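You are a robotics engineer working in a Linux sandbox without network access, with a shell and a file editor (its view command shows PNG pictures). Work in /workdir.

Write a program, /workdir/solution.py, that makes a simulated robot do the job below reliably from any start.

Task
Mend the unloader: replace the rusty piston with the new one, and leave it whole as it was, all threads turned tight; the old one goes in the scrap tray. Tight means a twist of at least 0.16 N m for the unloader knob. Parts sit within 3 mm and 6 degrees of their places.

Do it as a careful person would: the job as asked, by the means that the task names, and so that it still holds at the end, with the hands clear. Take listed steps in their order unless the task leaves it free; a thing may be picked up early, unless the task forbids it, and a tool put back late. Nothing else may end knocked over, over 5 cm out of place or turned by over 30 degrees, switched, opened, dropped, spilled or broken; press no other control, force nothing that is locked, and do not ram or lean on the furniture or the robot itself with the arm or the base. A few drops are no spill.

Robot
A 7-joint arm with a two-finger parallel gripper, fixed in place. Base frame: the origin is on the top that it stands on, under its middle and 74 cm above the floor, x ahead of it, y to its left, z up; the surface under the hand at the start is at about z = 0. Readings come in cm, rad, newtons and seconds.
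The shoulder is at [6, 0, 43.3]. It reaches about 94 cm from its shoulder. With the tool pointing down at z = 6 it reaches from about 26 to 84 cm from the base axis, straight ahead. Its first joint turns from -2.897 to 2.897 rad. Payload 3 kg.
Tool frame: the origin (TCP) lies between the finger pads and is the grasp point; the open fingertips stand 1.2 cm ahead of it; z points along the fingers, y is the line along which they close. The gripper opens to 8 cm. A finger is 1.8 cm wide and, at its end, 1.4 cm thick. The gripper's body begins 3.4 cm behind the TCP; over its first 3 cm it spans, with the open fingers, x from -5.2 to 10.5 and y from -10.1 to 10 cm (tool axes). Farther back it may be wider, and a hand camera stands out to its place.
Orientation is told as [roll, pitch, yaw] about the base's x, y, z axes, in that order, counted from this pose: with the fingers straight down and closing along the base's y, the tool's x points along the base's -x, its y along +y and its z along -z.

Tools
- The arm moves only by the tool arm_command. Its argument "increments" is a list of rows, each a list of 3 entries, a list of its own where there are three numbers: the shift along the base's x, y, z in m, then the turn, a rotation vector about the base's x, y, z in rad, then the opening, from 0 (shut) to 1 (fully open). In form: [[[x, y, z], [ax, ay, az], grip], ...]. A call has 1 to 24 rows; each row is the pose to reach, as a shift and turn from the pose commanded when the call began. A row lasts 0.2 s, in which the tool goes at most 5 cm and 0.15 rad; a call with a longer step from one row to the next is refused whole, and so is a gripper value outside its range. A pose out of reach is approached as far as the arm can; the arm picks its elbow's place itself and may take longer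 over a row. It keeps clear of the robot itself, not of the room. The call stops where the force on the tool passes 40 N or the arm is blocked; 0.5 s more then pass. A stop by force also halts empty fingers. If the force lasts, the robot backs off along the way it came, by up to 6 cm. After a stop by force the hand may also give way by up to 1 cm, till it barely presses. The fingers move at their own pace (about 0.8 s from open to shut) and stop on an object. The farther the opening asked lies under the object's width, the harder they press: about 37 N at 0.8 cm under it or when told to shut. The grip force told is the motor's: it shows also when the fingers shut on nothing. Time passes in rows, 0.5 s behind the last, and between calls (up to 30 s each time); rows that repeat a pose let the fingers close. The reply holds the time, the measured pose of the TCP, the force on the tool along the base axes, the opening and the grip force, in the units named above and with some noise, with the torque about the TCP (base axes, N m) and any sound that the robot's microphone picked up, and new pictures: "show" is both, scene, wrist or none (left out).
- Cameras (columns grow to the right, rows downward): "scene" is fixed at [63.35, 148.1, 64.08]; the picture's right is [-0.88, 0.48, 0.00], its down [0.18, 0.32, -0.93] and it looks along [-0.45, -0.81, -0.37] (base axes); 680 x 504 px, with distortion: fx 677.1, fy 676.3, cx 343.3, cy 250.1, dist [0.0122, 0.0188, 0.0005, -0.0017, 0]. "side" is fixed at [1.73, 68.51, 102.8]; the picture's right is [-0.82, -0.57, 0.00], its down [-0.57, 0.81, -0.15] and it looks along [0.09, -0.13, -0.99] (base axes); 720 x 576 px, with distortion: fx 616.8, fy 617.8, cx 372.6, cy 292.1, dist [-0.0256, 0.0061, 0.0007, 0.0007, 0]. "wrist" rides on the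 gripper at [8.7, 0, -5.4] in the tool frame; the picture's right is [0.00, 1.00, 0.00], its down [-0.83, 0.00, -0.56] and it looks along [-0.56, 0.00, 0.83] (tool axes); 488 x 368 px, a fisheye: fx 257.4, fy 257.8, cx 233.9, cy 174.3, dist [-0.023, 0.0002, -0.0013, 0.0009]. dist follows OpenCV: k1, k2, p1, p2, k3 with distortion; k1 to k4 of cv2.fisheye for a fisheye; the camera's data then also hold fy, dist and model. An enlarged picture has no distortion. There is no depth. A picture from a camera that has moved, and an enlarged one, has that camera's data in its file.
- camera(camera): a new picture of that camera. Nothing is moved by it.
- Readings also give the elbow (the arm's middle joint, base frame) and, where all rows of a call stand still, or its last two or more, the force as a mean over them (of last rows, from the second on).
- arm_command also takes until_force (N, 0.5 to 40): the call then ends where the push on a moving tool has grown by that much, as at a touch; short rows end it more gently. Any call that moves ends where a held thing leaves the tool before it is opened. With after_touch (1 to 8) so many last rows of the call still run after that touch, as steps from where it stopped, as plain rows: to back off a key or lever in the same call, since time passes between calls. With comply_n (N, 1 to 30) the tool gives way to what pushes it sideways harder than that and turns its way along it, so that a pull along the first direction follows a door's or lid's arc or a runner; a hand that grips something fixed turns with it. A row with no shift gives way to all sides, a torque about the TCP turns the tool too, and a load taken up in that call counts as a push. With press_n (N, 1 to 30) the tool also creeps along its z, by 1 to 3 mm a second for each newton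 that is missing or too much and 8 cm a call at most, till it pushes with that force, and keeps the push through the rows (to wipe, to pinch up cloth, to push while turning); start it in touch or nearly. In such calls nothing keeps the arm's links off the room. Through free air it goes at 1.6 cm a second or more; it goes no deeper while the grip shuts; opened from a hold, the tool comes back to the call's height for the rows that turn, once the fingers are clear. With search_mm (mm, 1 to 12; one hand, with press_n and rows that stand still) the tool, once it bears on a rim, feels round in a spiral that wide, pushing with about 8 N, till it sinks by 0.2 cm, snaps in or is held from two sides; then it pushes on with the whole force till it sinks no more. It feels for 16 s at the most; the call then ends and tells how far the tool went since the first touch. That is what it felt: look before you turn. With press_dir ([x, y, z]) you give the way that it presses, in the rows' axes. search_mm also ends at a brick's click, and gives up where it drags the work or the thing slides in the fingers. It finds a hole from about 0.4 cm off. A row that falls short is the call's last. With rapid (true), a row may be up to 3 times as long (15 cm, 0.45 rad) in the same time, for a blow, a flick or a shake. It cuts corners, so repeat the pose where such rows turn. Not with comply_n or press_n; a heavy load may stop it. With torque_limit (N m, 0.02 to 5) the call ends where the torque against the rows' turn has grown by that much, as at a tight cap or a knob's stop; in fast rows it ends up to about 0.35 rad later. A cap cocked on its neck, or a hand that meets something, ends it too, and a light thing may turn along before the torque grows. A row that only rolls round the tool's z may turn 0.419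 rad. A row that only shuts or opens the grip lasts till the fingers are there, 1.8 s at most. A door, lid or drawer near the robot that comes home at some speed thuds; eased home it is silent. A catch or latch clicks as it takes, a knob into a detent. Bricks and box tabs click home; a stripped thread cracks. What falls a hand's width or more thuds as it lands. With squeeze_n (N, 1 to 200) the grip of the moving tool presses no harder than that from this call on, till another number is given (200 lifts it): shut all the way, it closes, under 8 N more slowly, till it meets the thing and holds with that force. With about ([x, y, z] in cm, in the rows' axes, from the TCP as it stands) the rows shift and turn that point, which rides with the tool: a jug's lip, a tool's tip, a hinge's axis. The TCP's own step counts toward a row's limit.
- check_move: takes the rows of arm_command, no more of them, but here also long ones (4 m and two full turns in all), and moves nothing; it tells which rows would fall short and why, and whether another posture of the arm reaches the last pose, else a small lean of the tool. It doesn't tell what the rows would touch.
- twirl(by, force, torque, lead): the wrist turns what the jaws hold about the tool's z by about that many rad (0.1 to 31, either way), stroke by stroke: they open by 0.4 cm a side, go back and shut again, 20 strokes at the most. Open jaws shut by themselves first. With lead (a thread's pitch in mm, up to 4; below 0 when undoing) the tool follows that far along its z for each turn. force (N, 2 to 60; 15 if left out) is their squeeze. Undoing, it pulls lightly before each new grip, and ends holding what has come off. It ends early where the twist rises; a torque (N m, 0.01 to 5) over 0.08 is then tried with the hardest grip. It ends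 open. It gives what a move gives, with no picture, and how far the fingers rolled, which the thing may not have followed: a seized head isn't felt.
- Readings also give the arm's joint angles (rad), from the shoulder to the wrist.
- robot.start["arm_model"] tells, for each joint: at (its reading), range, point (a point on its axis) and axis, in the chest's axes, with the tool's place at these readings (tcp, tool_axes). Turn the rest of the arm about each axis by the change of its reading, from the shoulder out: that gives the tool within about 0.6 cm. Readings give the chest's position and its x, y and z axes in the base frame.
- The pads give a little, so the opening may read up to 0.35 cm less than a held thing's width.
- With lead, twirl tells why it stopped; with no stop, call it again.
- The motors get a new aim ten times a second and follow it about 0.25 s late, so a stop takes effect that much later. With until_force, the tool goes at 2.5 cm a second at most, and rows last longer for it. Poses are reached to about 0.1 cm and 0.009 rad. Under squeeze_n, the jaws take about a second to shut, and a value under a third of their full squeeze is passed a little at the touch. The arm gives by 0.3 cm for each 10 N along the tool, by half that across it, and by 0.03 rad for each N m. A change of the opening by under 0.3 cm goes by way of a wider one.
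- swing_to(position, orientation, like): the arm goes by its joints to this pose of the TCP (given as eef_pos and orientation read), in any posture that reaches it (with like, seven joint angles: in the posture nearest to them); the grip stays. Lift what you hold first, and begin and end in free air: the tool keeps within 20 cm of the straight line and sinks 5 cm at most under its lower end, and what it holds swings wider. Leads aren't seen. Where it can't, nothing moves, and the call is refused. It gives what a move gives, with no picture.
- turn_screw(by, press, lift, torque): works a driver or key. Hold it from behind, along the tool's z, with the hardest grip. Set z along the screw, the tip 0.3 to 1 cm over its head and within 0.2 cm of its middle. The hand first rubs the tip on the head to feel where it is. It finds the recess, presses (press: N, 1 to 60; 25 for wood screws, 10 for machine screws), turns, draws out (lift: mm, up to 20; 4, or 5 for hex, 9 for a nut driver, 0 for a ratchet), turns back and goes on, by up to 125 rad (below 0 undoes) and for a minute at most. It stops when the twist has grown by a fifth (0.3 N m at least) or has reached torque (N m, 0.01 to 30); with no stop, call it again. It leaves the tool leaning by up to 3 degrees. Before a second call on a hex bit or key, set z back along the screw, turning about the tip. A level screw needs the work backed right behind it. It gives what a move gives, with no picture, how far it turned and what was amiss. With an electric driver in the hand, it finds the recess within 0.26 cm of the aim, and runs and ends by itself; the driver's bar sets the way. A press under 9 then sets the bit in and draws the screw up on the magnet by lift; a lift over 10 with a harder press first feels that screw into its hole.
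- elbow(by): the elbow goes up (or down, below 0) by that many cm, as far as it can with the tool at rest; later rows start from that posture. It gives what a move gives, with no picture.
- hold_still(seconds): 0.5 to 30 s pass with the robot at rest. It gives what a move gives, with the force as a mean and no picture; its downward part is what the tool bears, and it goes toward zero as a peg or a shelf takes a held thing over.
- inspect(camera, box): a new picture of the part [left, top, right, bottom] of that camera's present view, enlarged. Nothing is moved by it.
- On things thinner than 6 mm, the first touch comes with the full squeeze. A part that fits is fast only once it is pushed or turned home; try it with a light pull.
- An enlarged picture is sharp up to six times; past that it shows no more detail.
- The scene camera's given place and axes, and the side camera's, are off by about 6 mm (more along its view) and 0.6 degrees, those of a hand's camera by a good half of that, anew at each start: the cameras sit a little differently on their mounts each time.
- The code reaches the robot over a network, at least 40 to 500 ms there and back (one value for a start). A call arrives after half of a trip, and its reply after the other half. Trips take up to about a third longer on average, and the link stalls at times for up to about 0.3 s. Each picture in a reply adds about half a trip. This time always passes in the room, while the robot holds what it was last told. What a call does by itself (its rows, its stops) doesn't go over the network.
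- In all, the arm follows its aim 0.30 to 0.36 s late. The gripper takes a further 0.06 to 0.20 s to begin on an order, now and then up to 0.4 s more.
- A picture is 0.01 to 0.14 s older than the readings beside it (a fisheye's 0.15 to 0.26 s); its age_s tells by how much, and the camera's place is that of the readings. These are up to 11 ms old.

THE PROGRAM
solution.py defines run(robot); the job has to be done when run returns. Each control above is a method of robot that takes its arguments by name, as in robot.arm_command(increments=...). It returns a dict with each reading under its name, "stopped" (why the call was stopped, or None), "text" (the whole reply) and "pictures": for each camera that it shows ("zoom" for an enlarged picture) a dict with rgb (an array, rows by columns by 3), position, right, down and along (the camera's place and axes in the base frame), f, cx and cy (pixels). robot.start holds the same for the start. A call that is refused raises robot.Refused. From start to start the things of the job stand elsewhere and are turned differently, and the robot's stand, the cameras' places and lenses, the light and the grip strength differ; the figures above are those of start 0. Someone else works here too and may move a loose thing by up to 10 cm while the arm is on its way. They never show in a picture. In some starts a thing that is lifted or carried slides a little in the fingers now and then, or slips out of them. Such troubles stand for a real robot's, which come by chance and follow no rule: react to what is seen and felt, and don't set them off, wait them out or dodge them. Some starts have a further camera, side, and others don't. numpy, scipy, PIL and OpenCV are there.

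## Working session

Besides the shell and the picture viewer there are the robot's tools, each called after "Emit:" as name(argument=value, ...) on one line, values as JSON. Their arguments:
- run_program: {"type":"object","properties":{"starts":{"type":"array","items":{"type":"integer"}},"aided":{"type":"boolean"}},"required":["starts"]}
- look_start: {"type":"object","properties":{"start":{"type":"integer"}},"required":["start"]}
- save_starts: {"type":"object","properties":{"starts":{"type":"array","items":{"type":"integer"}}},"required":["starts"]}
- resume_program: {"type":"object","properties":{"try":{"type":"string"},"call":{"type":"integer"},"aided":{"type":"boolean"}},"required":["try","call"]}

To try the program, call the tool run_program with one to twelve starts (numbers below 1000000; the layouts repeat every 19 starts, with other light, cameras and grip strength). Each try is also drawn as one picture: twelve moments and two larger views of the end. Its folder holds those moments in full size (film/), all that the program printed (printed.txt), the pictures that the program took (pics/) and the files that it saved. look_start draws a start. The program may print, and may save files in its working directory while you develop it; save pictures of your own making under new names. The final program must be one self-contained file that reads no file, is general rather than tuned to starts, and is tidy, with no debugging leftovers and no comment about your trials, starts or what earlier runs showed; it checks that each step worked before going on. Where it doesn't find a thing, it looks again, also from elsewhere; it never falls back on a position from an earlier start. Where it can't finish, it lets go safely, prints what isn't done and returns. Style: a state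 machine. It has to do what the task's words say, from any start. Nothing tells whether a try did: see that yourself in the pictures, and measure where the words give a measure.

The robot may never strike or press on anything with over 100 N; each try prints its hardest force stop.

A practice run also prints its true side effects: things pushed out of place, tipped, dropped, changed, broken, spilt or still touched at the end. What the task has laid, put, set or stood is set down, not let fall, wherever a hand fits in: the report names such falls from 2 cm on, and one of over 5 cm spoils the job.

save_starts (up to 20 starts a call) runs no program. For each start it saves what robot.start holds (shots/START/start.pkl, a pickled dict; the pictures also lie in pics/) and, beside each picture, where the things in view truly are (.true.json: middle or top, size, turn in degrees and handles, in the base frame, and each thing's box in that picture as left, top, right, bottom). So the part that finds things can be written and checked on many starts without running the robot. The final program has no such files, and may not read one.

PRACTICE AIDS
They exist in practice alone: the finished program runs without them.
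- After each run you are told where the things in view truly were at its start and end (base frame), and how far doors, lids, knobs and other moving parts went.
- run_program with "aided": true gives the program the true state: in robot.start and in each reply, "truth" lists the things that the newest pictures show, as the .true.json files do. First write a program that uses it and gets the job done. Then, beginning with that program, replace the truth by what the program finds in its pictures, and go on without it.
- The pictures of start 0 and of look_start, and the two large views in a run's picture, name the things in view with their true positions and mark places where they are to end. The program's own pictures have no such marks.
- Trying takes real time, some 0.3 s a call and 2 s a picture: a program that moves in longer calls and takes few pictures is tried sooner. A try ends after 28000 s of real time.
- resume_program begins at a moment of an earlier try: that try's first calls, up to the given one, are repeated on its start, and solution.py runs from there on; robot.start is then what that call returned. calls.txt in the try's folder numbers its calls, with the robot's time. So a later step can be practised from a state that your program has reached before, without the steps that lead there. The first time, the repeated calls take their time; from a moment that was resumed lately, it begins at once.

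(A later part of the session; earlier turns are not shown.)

```bash
cd /workdir && ls && wc -l src/*.py && cat mk.sh && cat src/a_head.py src/b_vision.py
```

```text
bench_new.pkl
cal.pkl
cal2.pkl
dev_tail.py
dl.py
dv.py
e1.py
e2.py
e3.py
e4.py
e5.py
e6.py
e7.py
e8.py
lg.py
lib0.py
lib1.py
logw.py
mk.sh
mont.py
ov.py
p1.py
p2.py
p3.py
p4.py
p5.py
p6.py
p7.py
p8.py
pics
pl.py
plt.py
rep.py
runs
shots
sm.py
solution.py
src
src_020
start0
t1.py
t10.py
t11.py
t12.py
t13.py
t14.py
t15.py
t16.py
t17.py
t18.py
t19.py
t2.py
t20.py
t21.py
t22.py
t23.py
t24.py
t25.py
t26.py
t27.py
t28.py
t29.py
t3.py
t30.py
t31.py
t32.py
t33.py
t34.py
t35.py
t36.py
t37.py
t38.py
t39.py
t4.py
t40.py
t41.py
t42.py
t43.py
t44.py
t45.py
t46.py
t47.py
t48.py
t5.py
t6.py
t7.py
t8.py
t9.py
v
v1.py
v2.py
v3.py
x1.py
x2.py
   53 src/a_head.py
  290 src/b_vision.py
  254 src/c_arm.py
  185 src/d_bench.py
  297 src/e_plan.py
  593 src/f_job.py
 1672 total
#!/bin/bash
# mk.sh final | dev [extra.py]
cd /workdir
if [ "$1" = final ]; then cat src/*.py > solution.py; else cat src/*.py dev_tail.py $2 > solution.py; fi
python -c "import ast;ast.parse(open('solution.py').read())" && wc -l solution.py
"""Mends the unloader: knob and spring off, rusty piston to the scrap tray, new piston in,
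spring and knob back on, knob turned tight.  Lengths are in cm, angles in rad."""
from contextlib import suppress
from dataclasses import dataclass, field

import cv2
import numpy as np
from scipy import ndimage
from scipy.optimize import least_squares
from scipy.spatial.transform import Rotation

EAST, NORTH, UP = np.eye(3)
TOOL_DOWN = np.diag([-1.0, 1.0, -1.0])      # the tool's axes at orientation [0, 0, 0]
RANDOM = np.random.default_rng(0)


def unit(v):
    return v / np.maximum(np.linalg.norm(v, axis=-1, keepdims=True), 1e-9)


def dot(a, b):
    return np.sum(a * b, axis=-1, keepdims=True)


def wrap(angle):
    return (angle + np.pi) % (2 * np.pi) - np.pi


def ramp(x, low, high):
    return np.clip((x - low) / (high - low), 0, 1)


def heading(angle):
    return np.stack([np.cos(angle), np.sin(angle), np.zeros_like(angle)], axis=-1)


def bearing(v):
    return np.arctan2(v[1], v[0])


def at_height(point, z):
    return np.array([point[0], point[1], z], float)


def apart(a, b):
    """Distance as seen from above."""
    return np.linalg.norm(a[..., :2] - b[..., :2], axis=-1)


def lattice(*ranges):
    return np.stack(np.meshgrid(*ranges, indexing="ij"), axis=-1).reshape(-1, len(ranges))


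# ---------------------------------------------------------------- pictures

# How well a pixel fits a colour, from r = log(R/G), b = log(B/G) and light = log(G).
COLOURS = {
    "deep red": lambda r, b, light: ramp(r, 0.3, 0.7) * ramp(r + 2 * b, 0.05, 0.4),
    "red": lambda r, b, light: (ramp(r, 0.1, 0.3) * ramp(r + b, -0.08, 0.17)
                                * ramp(r + 2 * b, -0.7, -0.35)),
    "yellow": lambda r, b, light: ramp(-b, 0.45, 0.85) * ramp(-r, -0.7, -0.45),
    "green": lambda r, b, light: ramp(-r, -0.15, 0.15) * ramp(-r - b, 0.15, 0.4),
    "brown": lambda r, b, light: (ramp(r, 0.26, 0.38) * ramp(r + b, -0.4, -0.22)
                                  * ramp(-light - 3 * r, -6.1, -5.7)),
    "orange": lambda r, b, light: (ramp(r, 0.3, 0.45) * ramp(-r - 2 * b, -0.5, -0.25)
                                   * ramp(r + b, -0.05, 0.1)),
    "wood": lambda r, b, light: (ramp(-abs(r - 0.16), -0.17, -0.12) * ramp(r - b, 0.17, 0.25)
                                 * ramp(b, -0.62, -0.52) * ramp(light, 3.5, 3.9)),
    "white": lambda r, b, light: ramp(-np.hypot(r, b), -0.24, -0.16) * ramp(light, 4.3, 4.6),
    "steel": lambda r, b, light: ramp(b - r, -0.32, -0.16) * ramp(r, -0.25, -0.15),
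}
WOOD = np.array([5.07, 4.91, 4.59])     # the bench's log(R, G, B) for which these colours hold


class Picture:
    """A camera's picture, with the camera's model and its colour layers."""

    def __init__(self, data, tool=np.eye(3)):
        self.tool = tool
        self.eye = np.array(data["position"], float)
        self.axes = np.array([data["right"], data["down"], data["along"]])
        self.focal = np.array([data["f"], data.get("fy", data["f"])])
        self.middle = np.array([data["cx"], data["cy"]])
        self.fisheye = data.get("model") == "fisheye"
        self.dist = np.array(data.get("dist", np.zeros(5)), float)
        rgb = cv2.GaussianBlur(data["rgb"].astype(np.float32), (0, 0), 0.7)
        self.log = np.log(rgb + 8)
        self.size = np.array(rgb.shape[1::-1])
        self.layers = {}

    def project(self, points):
        local = (points - self.eye) @ self.axes.T
        k = self.dist
        if self.fisheye:
            aside = np.maximum(np.linalg.norm(local[..., :2], axis=-1, keepdims=True), 1e-9)
            angle = np.arctan2(aside, local[..., 2:])
            flat = local[..., :2] / aside * angle * np.polyval([*k[::-1], 1], angle ** 2)
        else:
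            flat = local[..., :2] / np.maximum(local[..., 2:], 1e-3)
            if k.any():
                flat = flat * np.polyval([k[4], k[1], k[0], 1], np.minimum(dot(flat, flat), 1))
        return flat * self.focal + self.middle

    def on_level(self, pixels, z):
        """Where the rays through these pixels meet the height z."""
        pixels = np.array(pixels, float).reshape(-1, 1, 2)
        matrix = np.array([[self.focal[0], 0, self.middle[0]],
                           [0, self.focal[1], self.middle[1]], [0, 0, 1]])
        model = cv2.fisheye if self.fisheye else cv2
        flat = model.undistortPoints(pixels, matrix, self.dist)[:, 0]
        rays = np.c_[flat, np.ones(len(flat))] @ self.axes
        return self.eye + rays * (z - self.eye[2]) / np.minimum(rays[:, 2:], -1e-3)

    def shows(self, points, border=0):
        pixels = self.project(points)
        return np.all((pixels >= border) & (pixels <= self.size - 1 - border), axis=-1)

    def scale(self, point):
        """Pixels for each cm at that point."""
        return self.focal[0] / np.linalg.norm(point - self.eye)

    def colour(self, name):
        if name not in self.layers:
            red, green, blue = cv2.split(self.log)
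            self.layers[name] = COLOURS[name](red - green, blue - green, green)
        return self.layers[name]

    def sample(self, layer, points):
        pixels = self.project(points).astype(np.float32)
        grid = pixels.reshape(-1, pixels.shape[-2], 2)
        values = cv2.remap(layer, grid, None, cv2.INTER_LINEAR, borderMode=cv2.BORDER_REPLICATE)
        return values.reshape(pixels.shape[:-1] + layer.shape[2:])

    def blobs(self, name, smallest, largest, z, within=1):
        """Patches of a colour, as points at the height z; their areas are bounded in cm^2."""
        mask = (self.colour(name) * within > 0.4).astype(np.uint8)
        mask = cv2.morphologyEx(mask, cv2.MORPH_CLOSE, np.ones((3, 3), np.uint8))
        count, _, stats, middles = cv2.connectedComponentsWithStats(mask)
        if count < 2:
            return []
        found = zip(self.on_level(middles[1:], z), stats[1:, cv2.CC_STAT_AREA])
        return [point for point, area in found if smallest < area / self.scale(point) ** 2 < largest]

    def correct(self, shift, cast):
        """Takes the camera's true mount (tool axes) and its colour cast into account."""
        self.eye = self.eye + self.tool @ shift
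        self.log = self.log - cast.astype(np.float32)
        self.layers = {}
        return self


def colour_cast(pictures):
    """What the light and the camera add to log(R, G, B), judged by the bench's unclipped wood."""
    wood = np.vstack([p.log[(p.colour("wood") > 0.2) & (p.log.max(axis=-1) < 5.55)] for p in pictures])
    return np.median(wood[:, 1]) + np.median(wood - wood[:, 1:2], axis=0) - WOOD


# ---------------------------------------------------------------- fitting round parts

@dataclass
class Pose:
    """A round part's middle and its axis, from foot to top."""
    centre: np.ndarray
    axis: np.ndarray = field(default_factory=UP.copy)
    score: float = 0.0

    @property
    def tilt(self):
        return np.arccos(np.clip(self.axis[2], -1, 1))


@dataclass
class Shape:
    """A round part: its profile as (radius, height) corners, its rings as (height, width) if
    only they have the colour, and whether its foot is an open mouth."""
    colour: str
    profile: tuple
    rings: tuple = ()
    mouth: bool = False

    def __post_init__(self):
        self.radius = max(r for r, _ in self.profile)
        self.length = self.profile[-1][1]

    def half_height(self, axis):
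        """How far its middle is above what it rests on."""
        rise = np.minimum(abs(axis[..., 2]), 1)
        return rise * self.length / 2 + np.sqrt(1 - rise ** 2) * self.radius

    def skin(self, pose):
        """Points all over it."""
        first = unit(np.cross(pose.axis, [0.6, 0.7, 0.01]))
        angle, along = lattice(np.arange(10) * np.pi / 5, np.linspace(-0.5, 0.5, 5)).T[:, :, None]
        radial = np.cos(angle) * first + np.sin(angle) * np.cross(pose.axis, first)
        return pose.centre + self.radius * radial + self.length * along * pose.axis

    def edges(self, centre, axis, eye, reach):
        """The edges seen from eye, for many poses at once: their points, outward directions,
        weights as a step in the part's colour and weights as any step."""
        centre, axis = centre[:, None], axis[:, None]
        sight = eye - centre
        front = unit(sight - dot(sight, axis) * axis)
        side = np.cross(axis, front)
        distance = dot(sight, front)
        above = dot(sight, axis) + self.length / 2
        angles = (np.arange(20)[:, None] + 0.5) * np.pi / 10
        pieces = []

        def add(radial, r, z, tangent, outward, coloured, plain, band=0.0):
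            points = centre + r * radial + (z - self.length / 2) * axis
            across = unit(np.cross(tangent, points - eye))
            across = across * np.sign(dot(across, outward))
            if band:
                points = points + across * np.maximum(reach, band / 2 * dot(across, outward))
            ones = np.ones(points.shape[:2] + (1,))
            pieces.append((points, across, coloured * ones, plain * ones))

        def facing(normal, r, z):
            return normal[0] * (distance * np.cos(angles) - r) + normal[1] * (above - z)

        corners = np.array([(0, 0), *self.profile, (0, self.length)], float)
        steps = np.diff(corners, axis=0)
        normals = unit(steps[:, ::-1] * [1, -1])
        radial = np.cos(angles) * front + np.sin(angles) * side
        around = np.cos(angles) * side - np.sin(angles) * front
        painted = float(not self.rings)
        for (r, z), lower, upper in zip(self.profile, normals, normals[1:]):
            if lower[0] * upper[1] - lower[1] * upper[0] > 0.45:
                first, second = (ramp(facing(n, r, z), -0.5, 0.5) for n in (lower, upper))
                rim, crease = abs(first - second), first * second
                outward = (lower + upper)[0] * radial + (lower + upper)[1] * axis
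                arc = r * np.pi / 10
                add(radial, r, z, around, outward, painted * rim * arc, (rim + 0.3 * crease) * arc)
        for (r, z), (widening, rise) in zip(corners, steps):
            if rise > 0.5 and abs(widening) < 0.2:
                share = (np.arange(8)[:, None] + 0.5) / 8
                cosine = np.minimum(r / distance, 1)
                for sign in (-1, 1):
                    limb = cosine * front + sign * np.sqrt(1 - cosine ** 2) * side
                    add(limb, r + share * widening, z + share * rise, axis, limb,
                        painted * rise / 8, rise / 8)
        for z, band in self.rings:
            seen = ramp(facing((1, 0), self.radius, z), 0, 0.3 * distance) * self.radius * np.pi / 10
            for sign in (-1, 1):
                add(radial, self.radius, z, around, sign * axis, seen, 0, band)
        return [np.concatenate(column, axis=1) for column in zip(*pieces)]

    def match(self, picture, centre, axis, reach):
        """How well the picture's edges, felt reach cm to either side, fit each pose (up to 1)."""
        scale = picture.scale(centre[0])
        reach = max(reach, 1 / scale)
        key = (self.colour, round(reach * scale))
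        if key not in picture.layers:
            widening = round(max(0, reach - 0.08) * scale / 2) if self.rings else 0
            colour = cv2.dilate(picture.colour(self.colour), np.ones((2 * widening + 1,) * 2))
            picture.layers[key] = cv2.GaussianBlur(np.dstack([colour, picture.log]), (0, 0), key[1] / 2)
        points, across, coloured, plain = self.edges(centre, axis, picture.eye, reach)
        step = (picture.sample(picture.layers[key], points - reach * across)
                - picture.sample(picture.layers[key], points + reach * across))
        contrast = np.linalg.norm(step[..., 1:], axis=-1)
        by_colour = np.sum(coloured[..., 0] * step[..., 0], axis=1) / (coloured.sum((1, 2)) + 0.5)
        by_edge = np.sum(plain[..., 0] * contrast / (contrast + 0.25), axis=1) / plain.sum((1, 2))
        total = 0.6 * by_colour + 0.4 * by_edge
        if self.mouth:
            ends = centre[:, None] + axis[:, None] * np.array([[-0.5], [0.5]]) * self.length
            facing = dot(unit(picture.eye - ends), axis[:, None])[..., 0] * [-1, 1]
            painted = picture.sample(picture.layers[key], ends)[..., 0]
            total -= 0.2 * np.sum(ramp(facing, 0.1, 0.4) * abs(painted - [0, 1]), axis=1)
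        return total


def climb(score, count, stages, crowd=120):
    """Maximises score(trials, stage) over count numbers of about unit size, by keeping the
    best of random trials again and again."""
    mean, spread = np.zeros(count), np.eye(count)
    for stage in stages:
        for _ in range(5):
            trials = RANDOM.multivariate_normal(mean, spread, crowd, check_valid="ignore")
            trials[0] = mean
            merit = score(trials, stage) - 0.004 * np.sum(trials ** 2, axis=1)
            best = trials[np.argsort(-merit)[:crowd // 8]]
            spread = 0.3 * spread + 0.8 * (best - mean).T @ (best - mean) / len(best)
            mean = best.mean(axis=0)
    return mean, float(score(mean[None], stages[-1])[0])


def fit(shape, pictures, pose, slides, leans=(), stages=(0.3, 0.15, 0.08, 0.05)):
    """The best pose near pose; its centre may go along slides and its axis along leans."""
    ways = np.array([[*s, 0, 0, 0] for s in slides] + [[0, 0, 0, *s] for s in leans], float)

    def poses(trials):
        change = trials @ ways
        return pose.centre + change[:, :3], unit(pose.axis + change[:, 3:])

    def score(trials, reach):
        return np.mean([shape.match(p, *poses(trials), reach) for p in pictures], axis=0)

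    best, value = climb(score, len(ways), stages)
    centre, axis = poses(best[None])
    return Pose(centre[0], axis[0], value)


def fit_any(shape, pictures, centres, axes, tries=4):
    """The best pose of all, from a heap of guesses; only several views let it leave their level."""
    scores = np.mean([np.concatenate([shape.match(p, centres[i:i + 500], axes[i:i + 500], 0.3)
                                      for i in range(0, len(axes), 500)]) for p in pictures], axis=0)
    found = []
    for _ in range(tries):
        best = np.argmax(scores)
        pose = Pose(centres[best], axes[best])
        if len(pictures) > 1:
            first = unit(np.cross(pose.axis, [0.6, 0.7, 0.01]))
            leans = 0.25 * np.array([first, np.cross(pose.axis, first)])
            found.append(fit(shape, pictures, pose, 0.4 * np.eye(3), leans))
        else:
            leans = [0.25 * np.cross(UP, pose.axis)]
            found.append(fit(shape, pictures, pose, [0.4 * EAST, 0.4 * NORTH], leans, (0.3, 0.15, 0.08)))
        scores[(np.linalg.norm(centres - pose.centre, axis=1) < 1.5) & (axes @ pose.axis > 0.8)] = -1
    return max(found, key=lambda pose: pose.score)


def fit_mount(shape, pictures, pose):
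    """From views all round an upright part: its place and the hand camera's shift (tool axes)."""
    def score(trials, reach):
        centres = pose.centre + 0.4 * trials[:, :2] @ [EAST, NORTH]
        axes = np.tile(UP, (len(trials), 1))
        return np.mean([shape.match(p, centres - 0.4 * trials[:, 2:] @ p.tool.T, axes, reach)
                        for p in pictures], axis=0)

    best, value = climb(score, 5, (0.4, 0.2, 0.1, 0.05, 0.05))
    return Pose(pose.centre + 0.4 * best[:2] @ [EAST, NORTH], score=value), 0.4 * best[2:]


PISTON_PROFILE = ((0.76, 0), (0.9, 0.15), (0.9, 3.8), (0.59, 3.85), (0.59, 4.88), (0.48, 5.0))
KNOB = Shape("red", ((1.9, 0), (1.9, 1.0), (2.0, 1.5), (2.0, 5.35), (1.67, 5.8)), mouth=True)
SPRING = Shape("yellow", ((0.87, 0), (1.0, 0.12), (1.0, 2.68), (0.87, 2.8)))
OLD_PISTON = Shape("brown", PISTON_PROFILE)
NEW_PISTON = Shape("green", PISTON_PROFILE, ((0.66, 0.24), (1.67, 0.24)))
# What tells the pistons when they sit in the bore.
OLD_CROWN = Shape("brown", ((0.9, 0), (0.9, 1.3), (0.59, 1.35), (0.59, 2.38), (0.48, 2.5)))
NEW_CROWN = Shape("steel", ((0.59, 0), (0.5, 0.1)))
```

```bash
cd /workdir && cat src/c_arm.py src/d_bench.py
```

```text
# ---------------------------------------------------------------- the arm
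# A hand pose is [x, y, z, roll, pitch, yaw]; its yaw is never wrapped, so it tells the wrist's turn.

class Trouble(Exception):
    """A move did not go as it should."""


class Slipped(Trouble):
    """The part is no longer in the fingers."""


class NoWay(Trouble):
    """No free way leads to a pose."""


class Impossible(Exception):
    """The job cannot be finished."""


def hand_at(position, yaw, pitch=0.0, roll=0.0):
    return np.array([*position, roll, pitch, yaw], float)


def shifted(hand, offset):
    return hand + np.r_[offset, 0, 0, 0]


def turn_of(hand):
    return Rotation.from_euler("xyz", hand[3:])


def axes_of(hand):
    return turn_of(hand).as_matrix() @ TOOL_DOWN


def between(start, end, step, turn):
    """Evenly spaced poses after start, up to end."""
    way = end - start
    count = np.ceil(max(1, np.linalg.norm(way[:3]) / step, np.linalg.norm(way[3:]) / turn))
    return [start + way * (i + 1) / count for i in range(int(count))]


class Linkage:
    """The arm's joints, to foresee its posture."""
    WRIST_TURNS = (-1.4, 2.9)       # yaw beyond the arm's bearing that keeps the last joint free

    def __init__(self, start):
        model = start["arm_model"]
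        chest, axes = np.array(start["chest position"]), np.array(start["chest axes"])
        self.zero = np.array(model["at"])
        self.low, self.high = np.array(model["range"]).T
        self.points = chest + np.array(model["point"]) @ axes
        self.axes = unit(np.array(model["axis"]) @ axes)
        self.tcp = np.array(start["eef_pos"], float)
        self.tool = Rotation.from_euler("xyz", start["orientation"]).as_matrix()
        self.shoulder = self.points[0]
        self.heights = np.arange(0, 50, 3.0)
        self.nearest = [self.first_reach(z, np.arange(20, 40, 0.5)) for z in self.heights]
        self.farthest = [self.first_reach(z, np.arange(86, 60, -1.0)) for z in self.heights]

    def bearing_of(self, point):
        return bearing(point[:3] - self.shoulder)

    def forward(self, joints):
        """The joints' points and axes, and the tool's place and turn."""
        turns = Rotation.from_rotvec(self.axes * (joints - self.zero)[:, None]).as_matrix()
        turn, offset, points, axes = np.eye(3), np.zeros(3), [], []
        for point, axis, own in zip(self.points, self.axes, turns):
            points.append(turn @ point + offset)
            axes.append(turn @ axis)
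            turn = turn @ own
            offset = points[-1] - turn @ point
        return np.array(points), np.array(axes), turn @ self.tcp + offset, turn @ self.tool

    def solve(self, joints, hand, rounds=3, free=np.ones(7)):
        """The nearest joint angles for a hand pose."""
        wanted = turn_of(hand).as_matrix()
        for _ in range(rounds):
            points, axes, tcp, tool = self.forward(joints)
            error = np.r_[(hand[:3] - tcp) / 30, Rotation.from_matrix(wanted @ tool.T).as_rotvec()]
            effect = np.c_[np.cross(axes, tcp - points) / 30, axes].T * free
            step = effect.T @ np.linalg.solve(effect @ effect.T + 1e-3 * np.eye(6), error)
            joints = joints + step / max(1, 2 * np.abs(step).max())
        return joints

    def upright(self, hand):
        """The posture for a hand pose with the elbow straight above the line of reach."""
        towards = self.bearing_of(hand)
        guess = np.array([towards, 0.5, 0, 2.0, 0, 0.6, towards - hand[5]])
        return self.solve(guess, hand, 8, np.arange(7) != 2)

    def slack(self, joints, hand):
        """How far the joints are from their ends; below 0 if the pose is not reached."""
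        if np.linalg.norm(self.forward(joints)[2] - hand[:3]) > 0.5:
            return -1.0
        margins = np.minimum(joints - self.low, self.high - joints)
        return float(np.min(margins - [0.1, 0.1, 0.1, 0.03, 0.1, 0.05, 0.35]))

    def first_reach(self, z, distances):
        """The first of these distances from the shoulder that the hand reaches, pointing down."""
        hands = (hand_at(at_height(self.shoulder + r * EAST, z), 0) for r in distances)
        return next(apart(h, self.shoulder) for h in hands if self.slack(self.upright(h), h) > 0)

    def outward(self, hand):
        """The pose, moved away from the shoulder if the arm cannot fold that far."""
        missing = np.interp(hand[2], self.heights, self.nearest) - apart(hand, self.shoulder)
        return shifted(hand, max(missing, 0) * heading(self.bearing_of(hand)))

    def within(self, hand):
        """The pose, moved along the line of reach till the arm is neither folded nor stretched."""
        excess = apart(hand, self.shoulder) + 2 - np.interp(hand[2], self.heights, self.farthest)
        return self.outward(shifted(hand, -max(excess, 0) * heading(self.bearing_of(hand))))

    def yaws(self, point, like=None):
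        """Comfortable yaws over a point: a fan of them, or the one equal to like."""
        low, high = self.bearing_of(point) + np.array(self.WRIST_TURNS)
        if like is None:
            return np.linspace(low, high, 19)
        middle = (low + high) / 2
        return [yaw for yaw in [middle + wrap(like - middle)] if low - 0.3 < yaw < high + 0.3]


class Arm:
    """Moves the hand, keeps track of the commanded pose, and takes the hand camera's pictures."""

    def __init__(self, robot):
        self.robot = robot
        self.reply = robot.start
        self.linkage = Linkage(robot.start)
        self.aim = np.r_[self.reply["eef_pos"], self.reply["orientation"]]
        untwisted = self.linkage.bearing_of(self.aim) - self.joints[6]
        self.aim[5] = untwisted + wrap(self.aim[5] - untwisted)
        self.opening = self.width
        self.holding = False
        self.shift, self.cast = np.zeros(3), np.zeros(3)
        self.first_view = robot.start["pictures"]["wrist"]
        self.first_hand = self.hand

    @property
    def hand(self):
        hand = np.r_[self.reply["eef_pos"], self.reply["orientation"]]
        hand[5] = self.aim[5] + wrap(hand[5] - self.aim[5])
        return hand

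    @property
    def joints(self):
        return np.array(self.reply["joint angles"])

    @property
    def width(self):
        return self.reply["grip_width"]

    def call(self, name, **arguments):
        try:
            self.reply = getattr(self.robot, name)(**arguments)
        except self.robot.Refused as refusal:
            raise Trouble(f"{name} was refused: {refusal}") from refusal
        return not self.reply["stopped"] and "out of reach" not in self.reply["text"]

    def check_hold(self):
        if self.holding and (self.width < 0.8 or "left the tool" in self.reply["text"]):
            self.holding = False
            raise Slipped("the part left the fingers")

    def rows(self, hands, **options):
        """Goes through these poses; tells whether it got to the end."""
        back = turn_of(self.aim).inv()
        opening = min(1.0, self.opening / 8)
        rows = [[((hand - self.aim)[:3] / 100).tolist(), (turn_of(hand) * back).as_rotvec().tolist(),
                 opening] for hand in hands]
        done = self.call("arm_command", increments=rows, **options)
        if done:
            self.aim = hands[-1].copy()
        else:
            yaw = self.reply["orientation"][2]
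            self.aim = min([self.aim, *hands], key=lambda hand: abs(wrap(hand[5] - yaw)))
            self.aim = self.hand
        self.check_hold()
        return done

    def attempt(self, *route, step=3.5, turn=0.13, hold=0, **options):
        """Follows the route's corners; tells whether it got to the end."""
        hands = [hand for a, b in zip((self.aim, *route), route) for hand in between(a, b, step, turn)]
        hands += [route[-1]] * hold
        each = min(24, int(2.9 / turn)) if abs(route[-1][5] - self.aim[5]) > 2.9 else 24
        return all(self.rows(hands[i:i + each], **options) for i in range(0, len(hands), each))

    def go(self, *route, **options):
        if not self.attempt(*route, **options):
            raise Trouble(f"a move stopped short: {self.reply['stopped'] or 'out of reach'}")

    def settle(self, hand):
        """Goes to a pose nearby and corrects what the joints' friction leaves."""
        self.go(hand, step=1.5, hold=2)
        for _ in range(3):
            error = hand - self.hand
            if np.linalg.norm(error[:2]) < 0.05 and abs(error[2]) < 0.15:
                break
            self.go(self.aim + 0.8 * error, hold=2)
        self.aim = hand.copy()

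    def swing(self, hand):
        """Goes to a pose by the joints, into the upright posture."""
        orientation = [float(angle) for angle in wrap(hand[3:])]
        done = self.call("swing_to", position=hand[:3].tolist(), orientation=orientation,
                         like=self.linkage.upright(hand).tolist())
        self.aim = hand.copy()
        if not done:
            self.aim = self.hand
            raise Trouble("a swing stopped short")
        self.check_hold()

    def open(self, width):
        self.holding = False
        self.opening = min(width, 8.0)
        self.rows([self.aim])

    def shut(self, squeeze):
        self.opening = 0.0
        self.rows([self.aim], squeeze_n=squeeze)

    def rest(self, seconds=0.5):
        self.call("hold_still", seconds=seconds)
        self.check_hold()

    def twist(self):
        """The lasting torque about the upright, as the median of a few readings."""
        readings = []
        for _ in range(3):
            self.rest()
            readings.append(self.reply["torque"][2])
        return float(np.median(readings))

    def foresee(self, hand):
        """The hand camera as it would stand at a hand pose."""
        turn = axes_of(hand) @ axes_of(self.first_hand).T
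        view = {key: turn @ self.first_view[key] for key in ("right", "down", "along")}
        view["position"] = hand[:3] + turn @ (self.first_view["position"] - self.first_hand[:3])
        return Picture({**self.first_view, **view}, axes_of(hand)).correct(self.shift, self.cast)

    def look(self):
        data = self.robot.camera(camera="wrist")["pictures"]["wrist"]
        return Picture(data, axes_of(self.hand)).correct(self.shift, self.cast)

    def zoom(self, point, radius):
        """An enlarged picture of what lies within radius of a point."""
        view = self.foresee(self.hand)
        half = min(radius * view.scale(point), 150)
        middle = np.clip(view.project(point), half, view.size - half)
        box = [int(edge) for edge in (*(middle - half), *(middle + half))]
        data = self.robot.inspect(camera="wrist", box=box)["pictures"]["zoom"]
        return Picture(data, axes_of(self.hand)).correct(self.shift, self.cast)


# ---------------------------------------------------------------- the bench

def solid(low, high, spacing=1.5):
    """Points all over the faces of a box."""
    points = lattice(*(np.linspace(a, b, int(np.ceil((b - a) / spacing)) + 1)
                       for a, b in zip(low, high)))
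    return points[np.any((points == low) | (points == high), axis=1)]


def box_distance(points, low, high):
    beyond = np.maximum(np.subtract(low, points), np.subtract(points, high))
    return np.linalg.norm(np.maximum(beyond, 0), axis=-1) + np.minimum(beyond.max(axis=-1), 0)


@dataclass
class Frame:
    """Where a thing stands on the bench, and which way its length runs."""
    origin: np.ndarray
    yaw: float
    score: float = 0.0

    @property
    def axes(self):
        return np.array([heading(self.yaw), heading(self.yaw + np.pi / 2), UP])

    def outer(self, points):
        return self.origin + np.asarray(points) @ self.axes

    def inner(self, points):
        return (points - self.origin) @ self.axes.T


TRAY_SIZE = np.array([13.0, 10.0, 3.2])
TRAY_FLOOR = 0.4
PLATE_SIZE = np.array([10.0, 8.0, 0.8])
NECK_TOP = 7.9
UNLOADER = (((-2.1, -1.9, 0.8), (2.1, 1.9, 5.6)),       # body, ports and neck, in the plate's frame
            ((-5.2, -1.1, 2.4), (5.2, 1.1, 4.7)),
            ((-1.6, -1.6, 5.6), (1.6, 1.6, NECK_TOP)))
LEAFLET_HALF = 21.0
LEAFLET_RISE = np.array([0.0, 13.4, 26.5])      # from its foot to its top edge
STAND = np.vstack([solid((-20, -14, 5), (15, 23, 10), 2.5), solid((-1, -7, 10), (13, 7, 30), 2.5)])


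def border(size, margin, z):
    """Points round a rectangle that is grown by margin."""
    spots = lattice(np.linspace(-1, 1, 7), np.linspace(-1, 1, 6))
    spots = spots[np.abs(spots).max(axis=1) == 1] * (size[:2] / 2 + margin)
    return np.c_[spots, np.full(len(spots), z)]


def on_leaflet(across, up):
    spots = lattice(across, up)
    return np.outer(spots[:, 0], EAST) + np.outer(spots[:, 1], LEAFLET_RISE)


# What is seen on and round a thing: (points in its frame, colour, whether they have that colour).
TRAY_LOOK = ((np.vstack([border(TRAY_SIZE, -0.6, z) for z in (0, TRAY_SIZE[2])]), "orange", True),
             (np.vstack([border(TRAY_SIZE, 0.7, z) for z in (0, TRAY_SIZE[2])]), "orange", False))
PLATE_LOOK = ((border(PLATE_SIZE, -0.4, PLATE_SIZE[2]), "steel", True),
              (border(PLATE_SIZE, 0.6, PLATE_SIZE[2]), "steel", False))
ACROSS = np.linspace(1 - LEAFLET_HALF, LEAFLET_HALF - 1, 8)
LEAFLET_LOOK = ((on_leaflet(ACROSS, [0.1, 0.35, 0.65]), "white", True),
                (on_leaflet(ACROSS, [0.04]), "wood", False),
                (on_leaflet(ACROSS, [0]) - 1.2 * NORTH, "wood", True),
                (on_leaflet([-LEAFLET_HALF - 1.5, LEAFLET_HALF + 1.5], [0, 0.1, 0.2]), "wood", True))


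def match_look(look, pictures, places):
    """How well a thing's look is matched at each of the places (x, y, yaw)."""
    x, y, yaw = places.T[:, :, None]
    origin, total = x[..., None] * EAST + y[..., None] * NORTH, 1.0
    for points, colour, present in look:
        world = (origin + points[:, :1] * heading(yaw) + points[:, 1:2] * heading(yaw + np.pi / 2)
                 + points[:, 2:] * UP)
        seen = np.array([picture.shows(world) for picture in pictures])
        fits = np.array([picture.sample(picture.colour(colour), world) for picture in pictures])
        fits = fits if present else 1 - fits
        total = total * np.sum(seen * fits, axis=(0, 2)) / (np.sum(seen, axis=(0, 2)) + 3)
    return total


def fit_frame(look, pictures, places, least):
    """The frame, near one of the places, where a thing's look is best matched."""
    def refine(place):
        scale = np.array([1.5, 1.5, 0.12])
        best, value = climb(lambda trials, _: match_look(look, pictures, place + trials * scale), 3, (0, 0))
        return (value, *(place + best * scale))

    found = max(refine(place) for place in places[np.argsort(-match_look(look, pictures, places))[:3]])
    value, x, y, yaw = max(found, refine(np.add(found[1:], [0, 0, np.pi / 2])))
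    return Frame(np.array([x, y, 0]), yaw, value) if value > least else None


def places_round(middle, reach):
    steps = np.arange(-reach, reach + 1, 3.0)
    return lattice(middle[0] + steps, middle[1] + steps, np.arange(6) * np.pi / 6)


class Bench:
    """A map round the unloader: its plate, the tray, the leaflet, bare wood and other things."""
    CELL, SPAN = 0.5, 48

    def __init__(self, axis, pictures):
        self.axis = at_height(axis, 0)
        self.plate = fit_frame(PLATE_LOOK, pictures, places_round(self.axis, 0), 0.2)
        self.tray = fit_frame(TRAY_LOOK, pictures, places_round(self.axis, 39), 0.4)
        away, distance, aside = lattice(np.radians(np.arange(0, 360, 10)), np.arange(6, 40, 2.0),
                                        np.arange(-28, 29, 4)).T
        feet = (self.axis + distance[:, None] * heading(away)
                + aside[:, None] * heading(away - np.pi / 2))
        self.leaflet = fit_frame(LEAFLET_LOOK, pictures, np.c_[feet[:, :2], away - np.pi / 2], 0.2)

        steps = np.arange(-self.SPAN, self.SPAN, self.CELL)
        self.grid = self.axis + lattice(steps, steps, [0]).reshape(len(steps), len(steps), 3)
        self.wood = np.any([picture.shows(self.grid)
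                            & (picture.sample(picture.colour("wood"), self.grid) > 0.5)
                            for picture in pictures], axis=0) & ~self.under_leaflet(self.grid)
        known = self.under_leaflet(self.grid, 3) | (apart(self.grid, self.axis) < 9)
        if self.tray:
            known |= self.in_tray(self.grid, -4)
        self.bulky = ndimage.binary_opening(~self.wood & ~known, np.ones((6, 6)))

    def follow_tray(self, picture):
        """Moves the tray on the map if the picture shows it elsewhere; tells whether it shows it."""
        seen = fit_frame(TRAY_LOOK, [picture], places_round(self.tray.origin, 15), 0.4)
        known = np.array([[*self.tray.origin[:2], self.tray.yaw]])
        if seen and match_look(TRAY_LOOK, [picture], known)[0] < 0.75 * seen.score:
            self.tray = seen
        return seen is not None

    def cell(self, points):
        index = np.round((points - self.grid[0, 0])[..., :2] / self.CELL).astype(int)
        return tuple(np.moveaxis(np.clip(index, 0, len(self.grid) - 1), -1, 0))

    def under_leaflet(self, points, margin=0.0):
        if self.leaflet is None:
            return np.zeros(points.shape[:-1], bool)
        local = self.leaflet.inner(points)
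        return (abs(local[..., 0]) < LEAFLET_HALF + margin) & (local[..., 1] > -margin)

    def in_tray(self, points, margin=0.0):
        return np.all(abs(self.tray.inner(points)[..., :2]) < TRAY_SIZE[:2] / 2 - margin, axis=-1)

    def on_plate(self, points, margin=0.0):
        return np.all(abs(self.plate.inner(points)[..., :2]) < PLATE_SIZE[:2] / 2 - margin, axis=-1)

    def in_unloader(self, points):
        local = self.plate.inner(points)
        return np.any([box_distance(local, *box) < 0.3 for box in UNLOADER], axis=0)

    def level(self, points):
        """The height of what a part rests on at these places."""
        return np.where(self.on_plate(points), PLATE_SIZE[2], self.in_tray(points) * TRAY_FLOOR)

    def room(self, points):
        """How far these places are from anything but bare wood."""
        free = self.wood & ~self.in_tray(self.grid, -0.5) & ~self.on_plate(self.grid, -0.5)
        return self.CELL * ndimage.distance_transform_edt(free)[self.cell(points)]

    def bare_in(self, picture):
        """A mask of the pixels in which the map has nothing but wood."""
        width, height = picture.size
        ground = picture.on_level(lattice(np.arange(height), np.arange(width))[:, ::-1], 0)
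        mask = (self.room(ground) > 0.9).reshape(height, width).astype(np.uint8)
        for box in UNLOADER:
            corners = picture.project(self.plate.outer(lattice(*zip(*box)) * 1.1))
            cv2.fillConvexPoly(mask, cv2.convexHull(corners.astype(np.int32)), 0)
        return mask

    def obstacles(self):
        """Points on everything that stays in its place."""
        walls = solid(TRAY_SIZE * [-0.5, -0.5, 0], TRAY_SIZE * [0.5, 0.5, 1], 0.8)
        walls = self.tray.outer(walls)
        clouds = [STAND, walls[~self.in_tray(walls, 0.1)],
                  self.grid[::4, ::4][self.bulky[::4, ::4]] + 5.5 * UP,
                  self.plate.outer(solid(PLATE_SIZE * [-0.5, -0.5, 0], PLATE_SIZE * [0.5, 0.5, 1], 1)),
                  *(self.plate.outer(solid(*box, 1)) for box in UNLOADER)]
        if self.leaflet:
            board = on_leaflet(np.linspace(-LEAFLET_HALF, LEAFLET_HALF, 22), np.linspace(0, 1, 16))
            wall = lattice(np.arange(-45, 46, 5), [LEAFLET_RISE[1] + 6], np.arange(5, 70, 5))
            clouds += [self.leaflet.outer(board), self.leaflet.outer(wall)]
        return np.vstack(clouds)
```

```bash
cd /workdir && cat src/e_plan.py
```

```text
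# ---------------------------------------------------------------- parts, grasps and routes

@dataclass(eq=False)
class Part:
    name: str
    shape: Shape
    crown: Shape            # its upper end, as far as that shows when it is in the unloader
    patch: tuple            # colour, least and most area of the patch that gives it away
    least: float            # score above that of its look-alikes on the bench
    grip: float             # height of the grasp above its foot
    seat: float             # height of its foot in the unloader
    entry: float            # height of what it has to clear on its way in
    pose: Pose = None       # None while it is in the hand or lost
    last_seen: np.ndarray = None
    missed: list = field(default_factory=list)      # hand poses that did not get hold of it

    def standing(self, foot):
        return Pose(foot + self.shape.length / 2 * UP)

    @property
    def safe_tilt(self):
        """Let go with less tilt than this, it rights itself."""
        return 0.6 * np.arctan(2 * self.shape.radius / self.shape.length)


@dataclass
class Hold:
    """A part's middle and axis in the tool's frame."""
    part: Part
    centre: np.ndarray
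    axis: np.ndarray

    @classmethod
    def of(cls, part, pose, hand):
        axes = axes_of(hand)
        axis = pose.axis @ axes
        if part.shape is SPRING and axis[2] > 0:        # either end of it may be the top
            axis = -axis
        return cls(part, (pose.centre - hand[:3]) @ axes, axis)

    def pose(self, hand):
        axes = axes_of(hand)
        return Pose(hand[:3] + axes @ self.centre, axes @ self.axis)

    @property
    def endwise(self):
        return abs(self.axis[1]) > 0.9

    @property
    def width(self):
        return self.part.shape.length if self.endwise else 2 * self.part.shape.radius

    def opening(self, play=2.2):
        """How wide the fingers stand when they have that much play round the part."""
        shape, across = self.part.shape, abs(self.axis[1])
        along = np.sqrt(max(1 - across ** 2, 1e-6))
        whole = shape.length * across + 2 * shape.radius * along
        return min(whole + play, (2 * shape.radius + 1.8 * across) / along + play, 8.0)

    def squared(self):
        """The hold once the closing fingers have centred the part and turned it along their pads."""
        axis = self.axis if self.endwise else unit(self.axis * [1, 0, 1])
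        centre = self.centre + (self.centre @ self.axis) * (axis - self.axis)
        return Hold(self.part, centre * [1, 0, 1], axis)

    def resting(self, spot, yaw, pitch):
        """The hand pose that rests the part on a spot."""
        pose = self.pose(hand_at((0, 0, 0), yaw, pitch))
        return hand_at(spot + self.part.shape.half_height(pose.axis) * UP - pose.centre, yaw, pitch)

    def pitch_for(self, tilt, level):
        """The pitch that comes nearest to a tilt of the part with the hand off the bench,
        and what is then missing."""
        lean = np.arctan2(-self.axis[0], -self.axis[2])
        wanted = 0.0 if self.endwise else wrap(tilt - lean)
        for pitch in np.linspace(np.clip(wanted, -1.2, 1.2), 0, 40):
            if headroom(self.resting(level * UP, 0, pitch), level) > 0:
                break
        return pitch, np.pi / 2 - abs(tilt) if self.endwise else abs(wanted - pitch)

    def can_stand(self):
        return self.pitch_for(0.0, 0.0)[1] < self.part.safe_tilt


# The hand in the tool's frame, on the side of positive y: boxes, and balls as (x, y, z, radius).
HAND_BOXES = (((-2.6, -1, -10), (2.6, 10.3, -3.4)), ((-5.4, -1, -7.3), (-2.6, 2.5, -3.3)),
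              ((2.6, -1, -8.6), (8.0, 0.6, -5.5)))
HAND_BALLS = np.array([[8.7, 0, -5.4, 1.9], [0, 0, -13, 5.5], [0, 0, -20, 6.5]])
HAND_CORNERS = np.array([[-0.9, 0, 1.2, 0.12], [0.9, 0, 1.2, 0.12], [-5.3, 0, -3.3, 0.4],
                         [8.7, 0, -5.4, 2.3], [0, 0, -13, 6.5]])
CRUISE = 7.3            # no loose part stands as high as this


def headroom(hand, level=0.0):
    """How far the hand could sink before it comes too near the level."""
    return np.min(hand[2] + HAND_CORNERS[:, :3] @ axes_of(hand)[2] - HAND_CORNERS[:, 3]) - level


def pinches(hand, cloud, opening):
    """Whether closing fingers would catch a point of the cloud."""
    local = (cloud - hand[:3]) @ axes_of(hand)
    return box_distance(local, (-0.9, -opening / 2, -3.4), (0.9, opening / 2, 1.0)).min() < 0


class Planner:
    """Chooses hand poses and routes that keep the arm clear of what is on the bench."""

    def __init__(self, arm, bench, parts):
        self.arm, self.linkage, self.bench, self.parts = arm, arm.linkage, bench, parts

    def cloud(self, without=None):
        loose = [part.shape.skin(part.pose) for part in self.parts if part.pose and part is not without]
        return np.vstack([self.bench.obstacles(), *loose])

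    def clearance(self, hand, cloud, opening, hold=None, joints=None):
        """The least distance of the hand, its load and the forearm from the cloud."""
        axes = axes_of(hand)
        near = cloud[np.linalg.norm(cloud - hand[:3], axis=1) < 30]
        local = (np.vstack([near, hand[:3] - 30 * UP]) - hand[:3]) @ axes
        half = opening / 2
        fingers = (((-0.9, half, -0.8), (0.9, half + 1.4, 1.2)),
                   ((-1.0, half, -3.4), (1.0, half + 2.6, -0.8)))
        folded = np.c_[local[:, 0], abs(local[:, 1]), local[:, 2]]
        gaps = [box_distance(folded, *box).min() for box in HAND_BOXES + fingers]
        gaps += [np.linalg.norm(local - ball[:3], axis=1).min() - ball[3] for ball in HAND_BALLS]
        if hold:
            along = dot(local - hold.centre, hold.axis)
            aside = np.linalg.norm(local - hold.centre - along * hold.axis, axis=1)
            size = np.array([hold.part.shape.radius, hold.part.shape.length / 2])
            gaps.append(box_distance(np.c_[aside, along], -size, size).min())
        if joints is not None:
            points = self.linkage.forward(joints)[0]
            gaps += [np.linalg.norm(cloud - point, axis=1).min() - 8
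                     for point in np.linspace(points[3], points[4], 5)]
        return min(gaps)

    def merit(self, hand, cloud, opening, hold=None, enough=2.5):
        """How good a pose is: its clearance up to enough, less for strain and for turning."""
        joints = self.linkage.upright(hand)
        slack = self.linkage.slack(joints, hand)
        if slack < 0:
            return -20.0
        gap = self.clearance(hand, cloud, opening, hold, joints)
        return (min(gap, enough) + 3 * min(gap - 0.3, 0) + 2 * min(slack - 0.2, 0)
                - 0.1 * abs(hand[5] - self.arm.aim[5]))

    def grasps_standing(self, part, pose, cramped):
        """Hand poses that could take hold of a part that stands on one of its ends."""
        upper = pose.axis * np.sign(pose.axis[2])
        point = pose.centre + (part.grip - part.shape.length / 2) * upper
        pitches = np.linspace(-0.5, 0.75, 6) if cramped else (0,) if pose.axis[2] > 0 else (-0.5, 0.75)
        for yaw in [*self.linkage.yaws(point), *self.linkage.yaws(point, self.arm.aim[5])]:
            ahead, left, up = Frame(point, yaw).axes @ upper
            for pitch in pitches:
                hand = hand_at(point, yaw, np.arctan2(ahead, up) + pitch, -np.arcsin(left))
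                if headroom(hand) > 0:
                    yield hand

    def grasps_lying(self, part, pose, cramped):
        """Hand poses that could take hold of a lying or leaning part, by its sides or by its ends."""
        shape, axis = part.shape, pose.axis
        level = max(0.0, pose.centre[2] - shape.half_height(axis) - 0.1)
        holds = [((part.grip - 0.3 - shape.length / 2) * axis, 0.0)]      # as (offset, turn)
        if cramped:
            holds += [(along * shape.length * axis, skew) for along in (-0.35, -0.18, 0, 0.18, 0.35)
                      for skew in np.linspace(-1, 1, 11) if abs(skew) + 2 * abs(along) < 1.15]
        if not shape.mouth:
            ways = lattice([-0.5, 0, 0.5], [-0.2, 0, 0.2]) if cramped else [(0, 0)]
            holds += [(aside * unit(np.cross(UP, axis)), np.pi / 2 + skew) for aside, skew in ways]
        for offset, turn in holds:
            point = pose.centre + offset
            for yaw in [yaw for half in (0, np.pi)
                        for yaw in self.linkage.yaws(point, bearing(axis) + turn + half)]:
                for pitch in np.linspace(-0.56, 0.88, 10 if cramped else 19):
                    hand = hand_at(point, yaw, pitch)
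                    lift = max(-headroom(hand, level), 0.3 * (shape.radius - 1))
                    for more in (0, 0.4):
                        if lift + more < 0.85 + 0.4 * (shape.radius - 1):
                            yield shifted(hand, (lift + more) * UP)

    def best_grasp(self, part, pose, to_stand, cramped=False):
        """The best grasp as (merit, hand pose, opening); to_stand favours one from which the part
        can be stood up, and cramped admits skewed, slanted and narrow ones."""
        cloud = self.cloud(without=part)
        options = [(-20.0, None, 0.0)]
        grasps = self.grasps_standing if abs(pose.axis[2]) > 0.85 else self.grasps_lying
        for hand in grasps(part, pose, cramped):
            hold = Hold.of(part, pose, hand)
            opening = hold.opening(0.8) if cramped else hold.opening()
            plain = pose.tilt < 0.5 and not cramped
            merit = self.merit(hand, cloud, opening, enough=2.5 if plain else 1.0)
            if cramped:
                merit = min(merit, self.merit(shifted(hand, 2 * UP), cloud, opening, enough=1.0))
            if not plain:
                merit -= 4 * pinches(hand, cloud, opening)
                missing = hold.pitch_for(0.0, 0.0)[1] if to_stand and merit > 0 else np.inf
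                if missing < part.safe_tilt - 0.03:
                    merit += 1.5 - 2 * missing
                else:
                    merit -= 0.3 * abs(hand[4]) + 0.3 * hold.endwise
                merit -= 0.5 * max(hand[2] - pose.centre[2], 0) * (pose.tilt > 0.5)
                merit -= 1.0 * abs(hold.axis[1]) * (not hold.endwise)
            merit -= sum(2 * np.exp(-np.sum(((hand - other) * [1, 1, 1, 3, 3, 3]) ** 2))
                         for other in part.missed)
            options.append((merit, hand, opening))
        return max(options, key=lambda option: option[0])

    def grasp(self, part, to_stand):
        """The hand pose and the opening with which to take a part; plain grasps go first."""
        best = self.best_grasp(part, part.pose, to_stand)
        if best[0] < 0:
            other = self.best_grasp(part, part.pose, to_stand, cramped=True)
            best = other if other[0] > best[0] + 0.3 else best
        return best[1:]

    def spots(self):
        """Places on bare wood for putting a part down, the best first."""
        bench = self.bench
        spots = bench.grid[::4, ::4].reshape(-1, 3)
        distance, reach = apart(spots, bench.axis), apart(spots, self.linkage.shoulder)
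        room = bench.room(spots)
        for part in self.parts:
            if part.pose and apart(part.pose.centre, bench.axis) > 3:
                room = np.minimum(room, apart(spots, part.pose.centre) - 3.5)
        merit = np.minimum(room, 8) - 0.25 * distance
        merit[(room < 3.5) | (distance < 11) | (reach < 33) | (reach > 72)] = -np.inf
        chosen = []
        while len(chosen) < 10 and np.isfinite(merit.max()):
            chosen.append(spots[np.argmax(merit)])
            merit[apart(spots, chosen[-1]) < 5] = -np.inf
        return chosen

    def put_downs(self, hold, spots, level, upright):
        """Hand poses that set a held part on the spots, as (merit, pose), the best first."""
        tilts = (0.0,) if upright else (np.pi / 2, -np.pi / 2)
        pitch = min((hold.pitch_for(tilt, level) for tilt in tilts), key=lambda p: p[1] + 0.1 * abs(p[0]))[0]
        cloud, options = self.cloud(), []
        for rank, spot in enumerate(spots):
            for yaw in self.linkage.yaws(spot):
                hand = hold.resting(at_height(spot, level), yaw, pitch)
                options.append((self.merit(hand, cloud, hold.opening(), hold) - 0.1 * rank, hand))
        return sorted(options, key=lambda option: -option[0])

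    def viewpoints(self, point, count, heights):
        """Hand poses, far apart in yaw, from which the camera has a free sight of a point."""
        cloud, options = self.cloud(), []
        screens = cloud[np.linalg.norm(cloud - point, axis=1) > 3]
        for yaw in self.linkage.yaws(point):
            for z in heights:
                hand = self.linkage.within(hand_at(at_height(point, z), yaw))
                sight = np.linspace(point, hand[:3] + axes_of(hand) @ HAND_BALLS[0, :3], 12)
                free = np.linalg.norm(screens[:, None] - sight, axis=-1).min()
                merit = self.merit(hand, cloud, 8.0)
                if merit > 1:
                    options.append((merit + 2 * min(free, 1.5) - 0.1 * z, hand))
                    break
        chosen = []
        while options and len(chosen) < count:
            chosen.append(max(options, key=lambda option: option[0])[1])
            options = [option for option in options if abs(option[1][5] - chosen[-1][5]) > 0.9]
        return sorted(chosen, key=lambda hand: abs(hand[5] - self.arm.aim[5]))

    def route(self, goal, hold=None):
        """Poses on a free way to the goal: up, across above all loose parts, and down; else None."""
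        start, cloud, opening = self.arm.aim, self.cloud(), self.arm.width

        def lowest(hand):
            load = hold.part.shape.skin(hold.pose(hand))[:, 2].min() if hold else np.inf
            return min(headroom(hand), load)

        def gap(hand, joints=None):
            return min(self.clearance(hand, cloud, opening, hold, joints), lowest(hand))

        needed = min(1.8, gap(start) - 0.1, gap(goal) - 0.1)
        slack = min(0.0, self.linkage.slack(self.arm.joints, start)) - 0.05
        floor = CRUISE if apart(start, goal) > 2 or abs(goal - start)[3:].max() > 0.3 else 0.0
        bottom = max(hand[2] + max(0, floor - lowest(hand)) for hand in (start, goal))
        best = (-np.inf, None)
        for top in np.arange(bottom, max(38, bottom + 1), 2.5):
            for shares in ((0, 1), (0, 0.5), (0.5, 1), (0, 0.25), (0.75, 1)):
                corners = [start + (goal - start) * share for share in shares]
                corners = [start, *(shifted(hand, (top - hand[2]) * UP) for hand in corners), goal]
                way = [self.linkage.outward(hand) for a, b in zip(corners, corners[1:])
                       if abs(b - a).max() > 1e-6 for hand in between(a, b, 3, 0.125)][:-1] + [goal]
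                least, joints = np.inf, self.arm.joints
                for hand in way:
                    joints = self.linkage.solve(joints, hand, 2)
                    reached = self.linkage.slack(joints, hand) > slack
                    least = min(least, gap(hand, joints)) if reached else -np.inf
                    if least <= best[0]:
                        break
                if least >= needed:
                    return way
                best = max(best, (least, way), key=lambda option: option[0])
        return best[1] if best[0] >= min(needed, 0.3) else None
```

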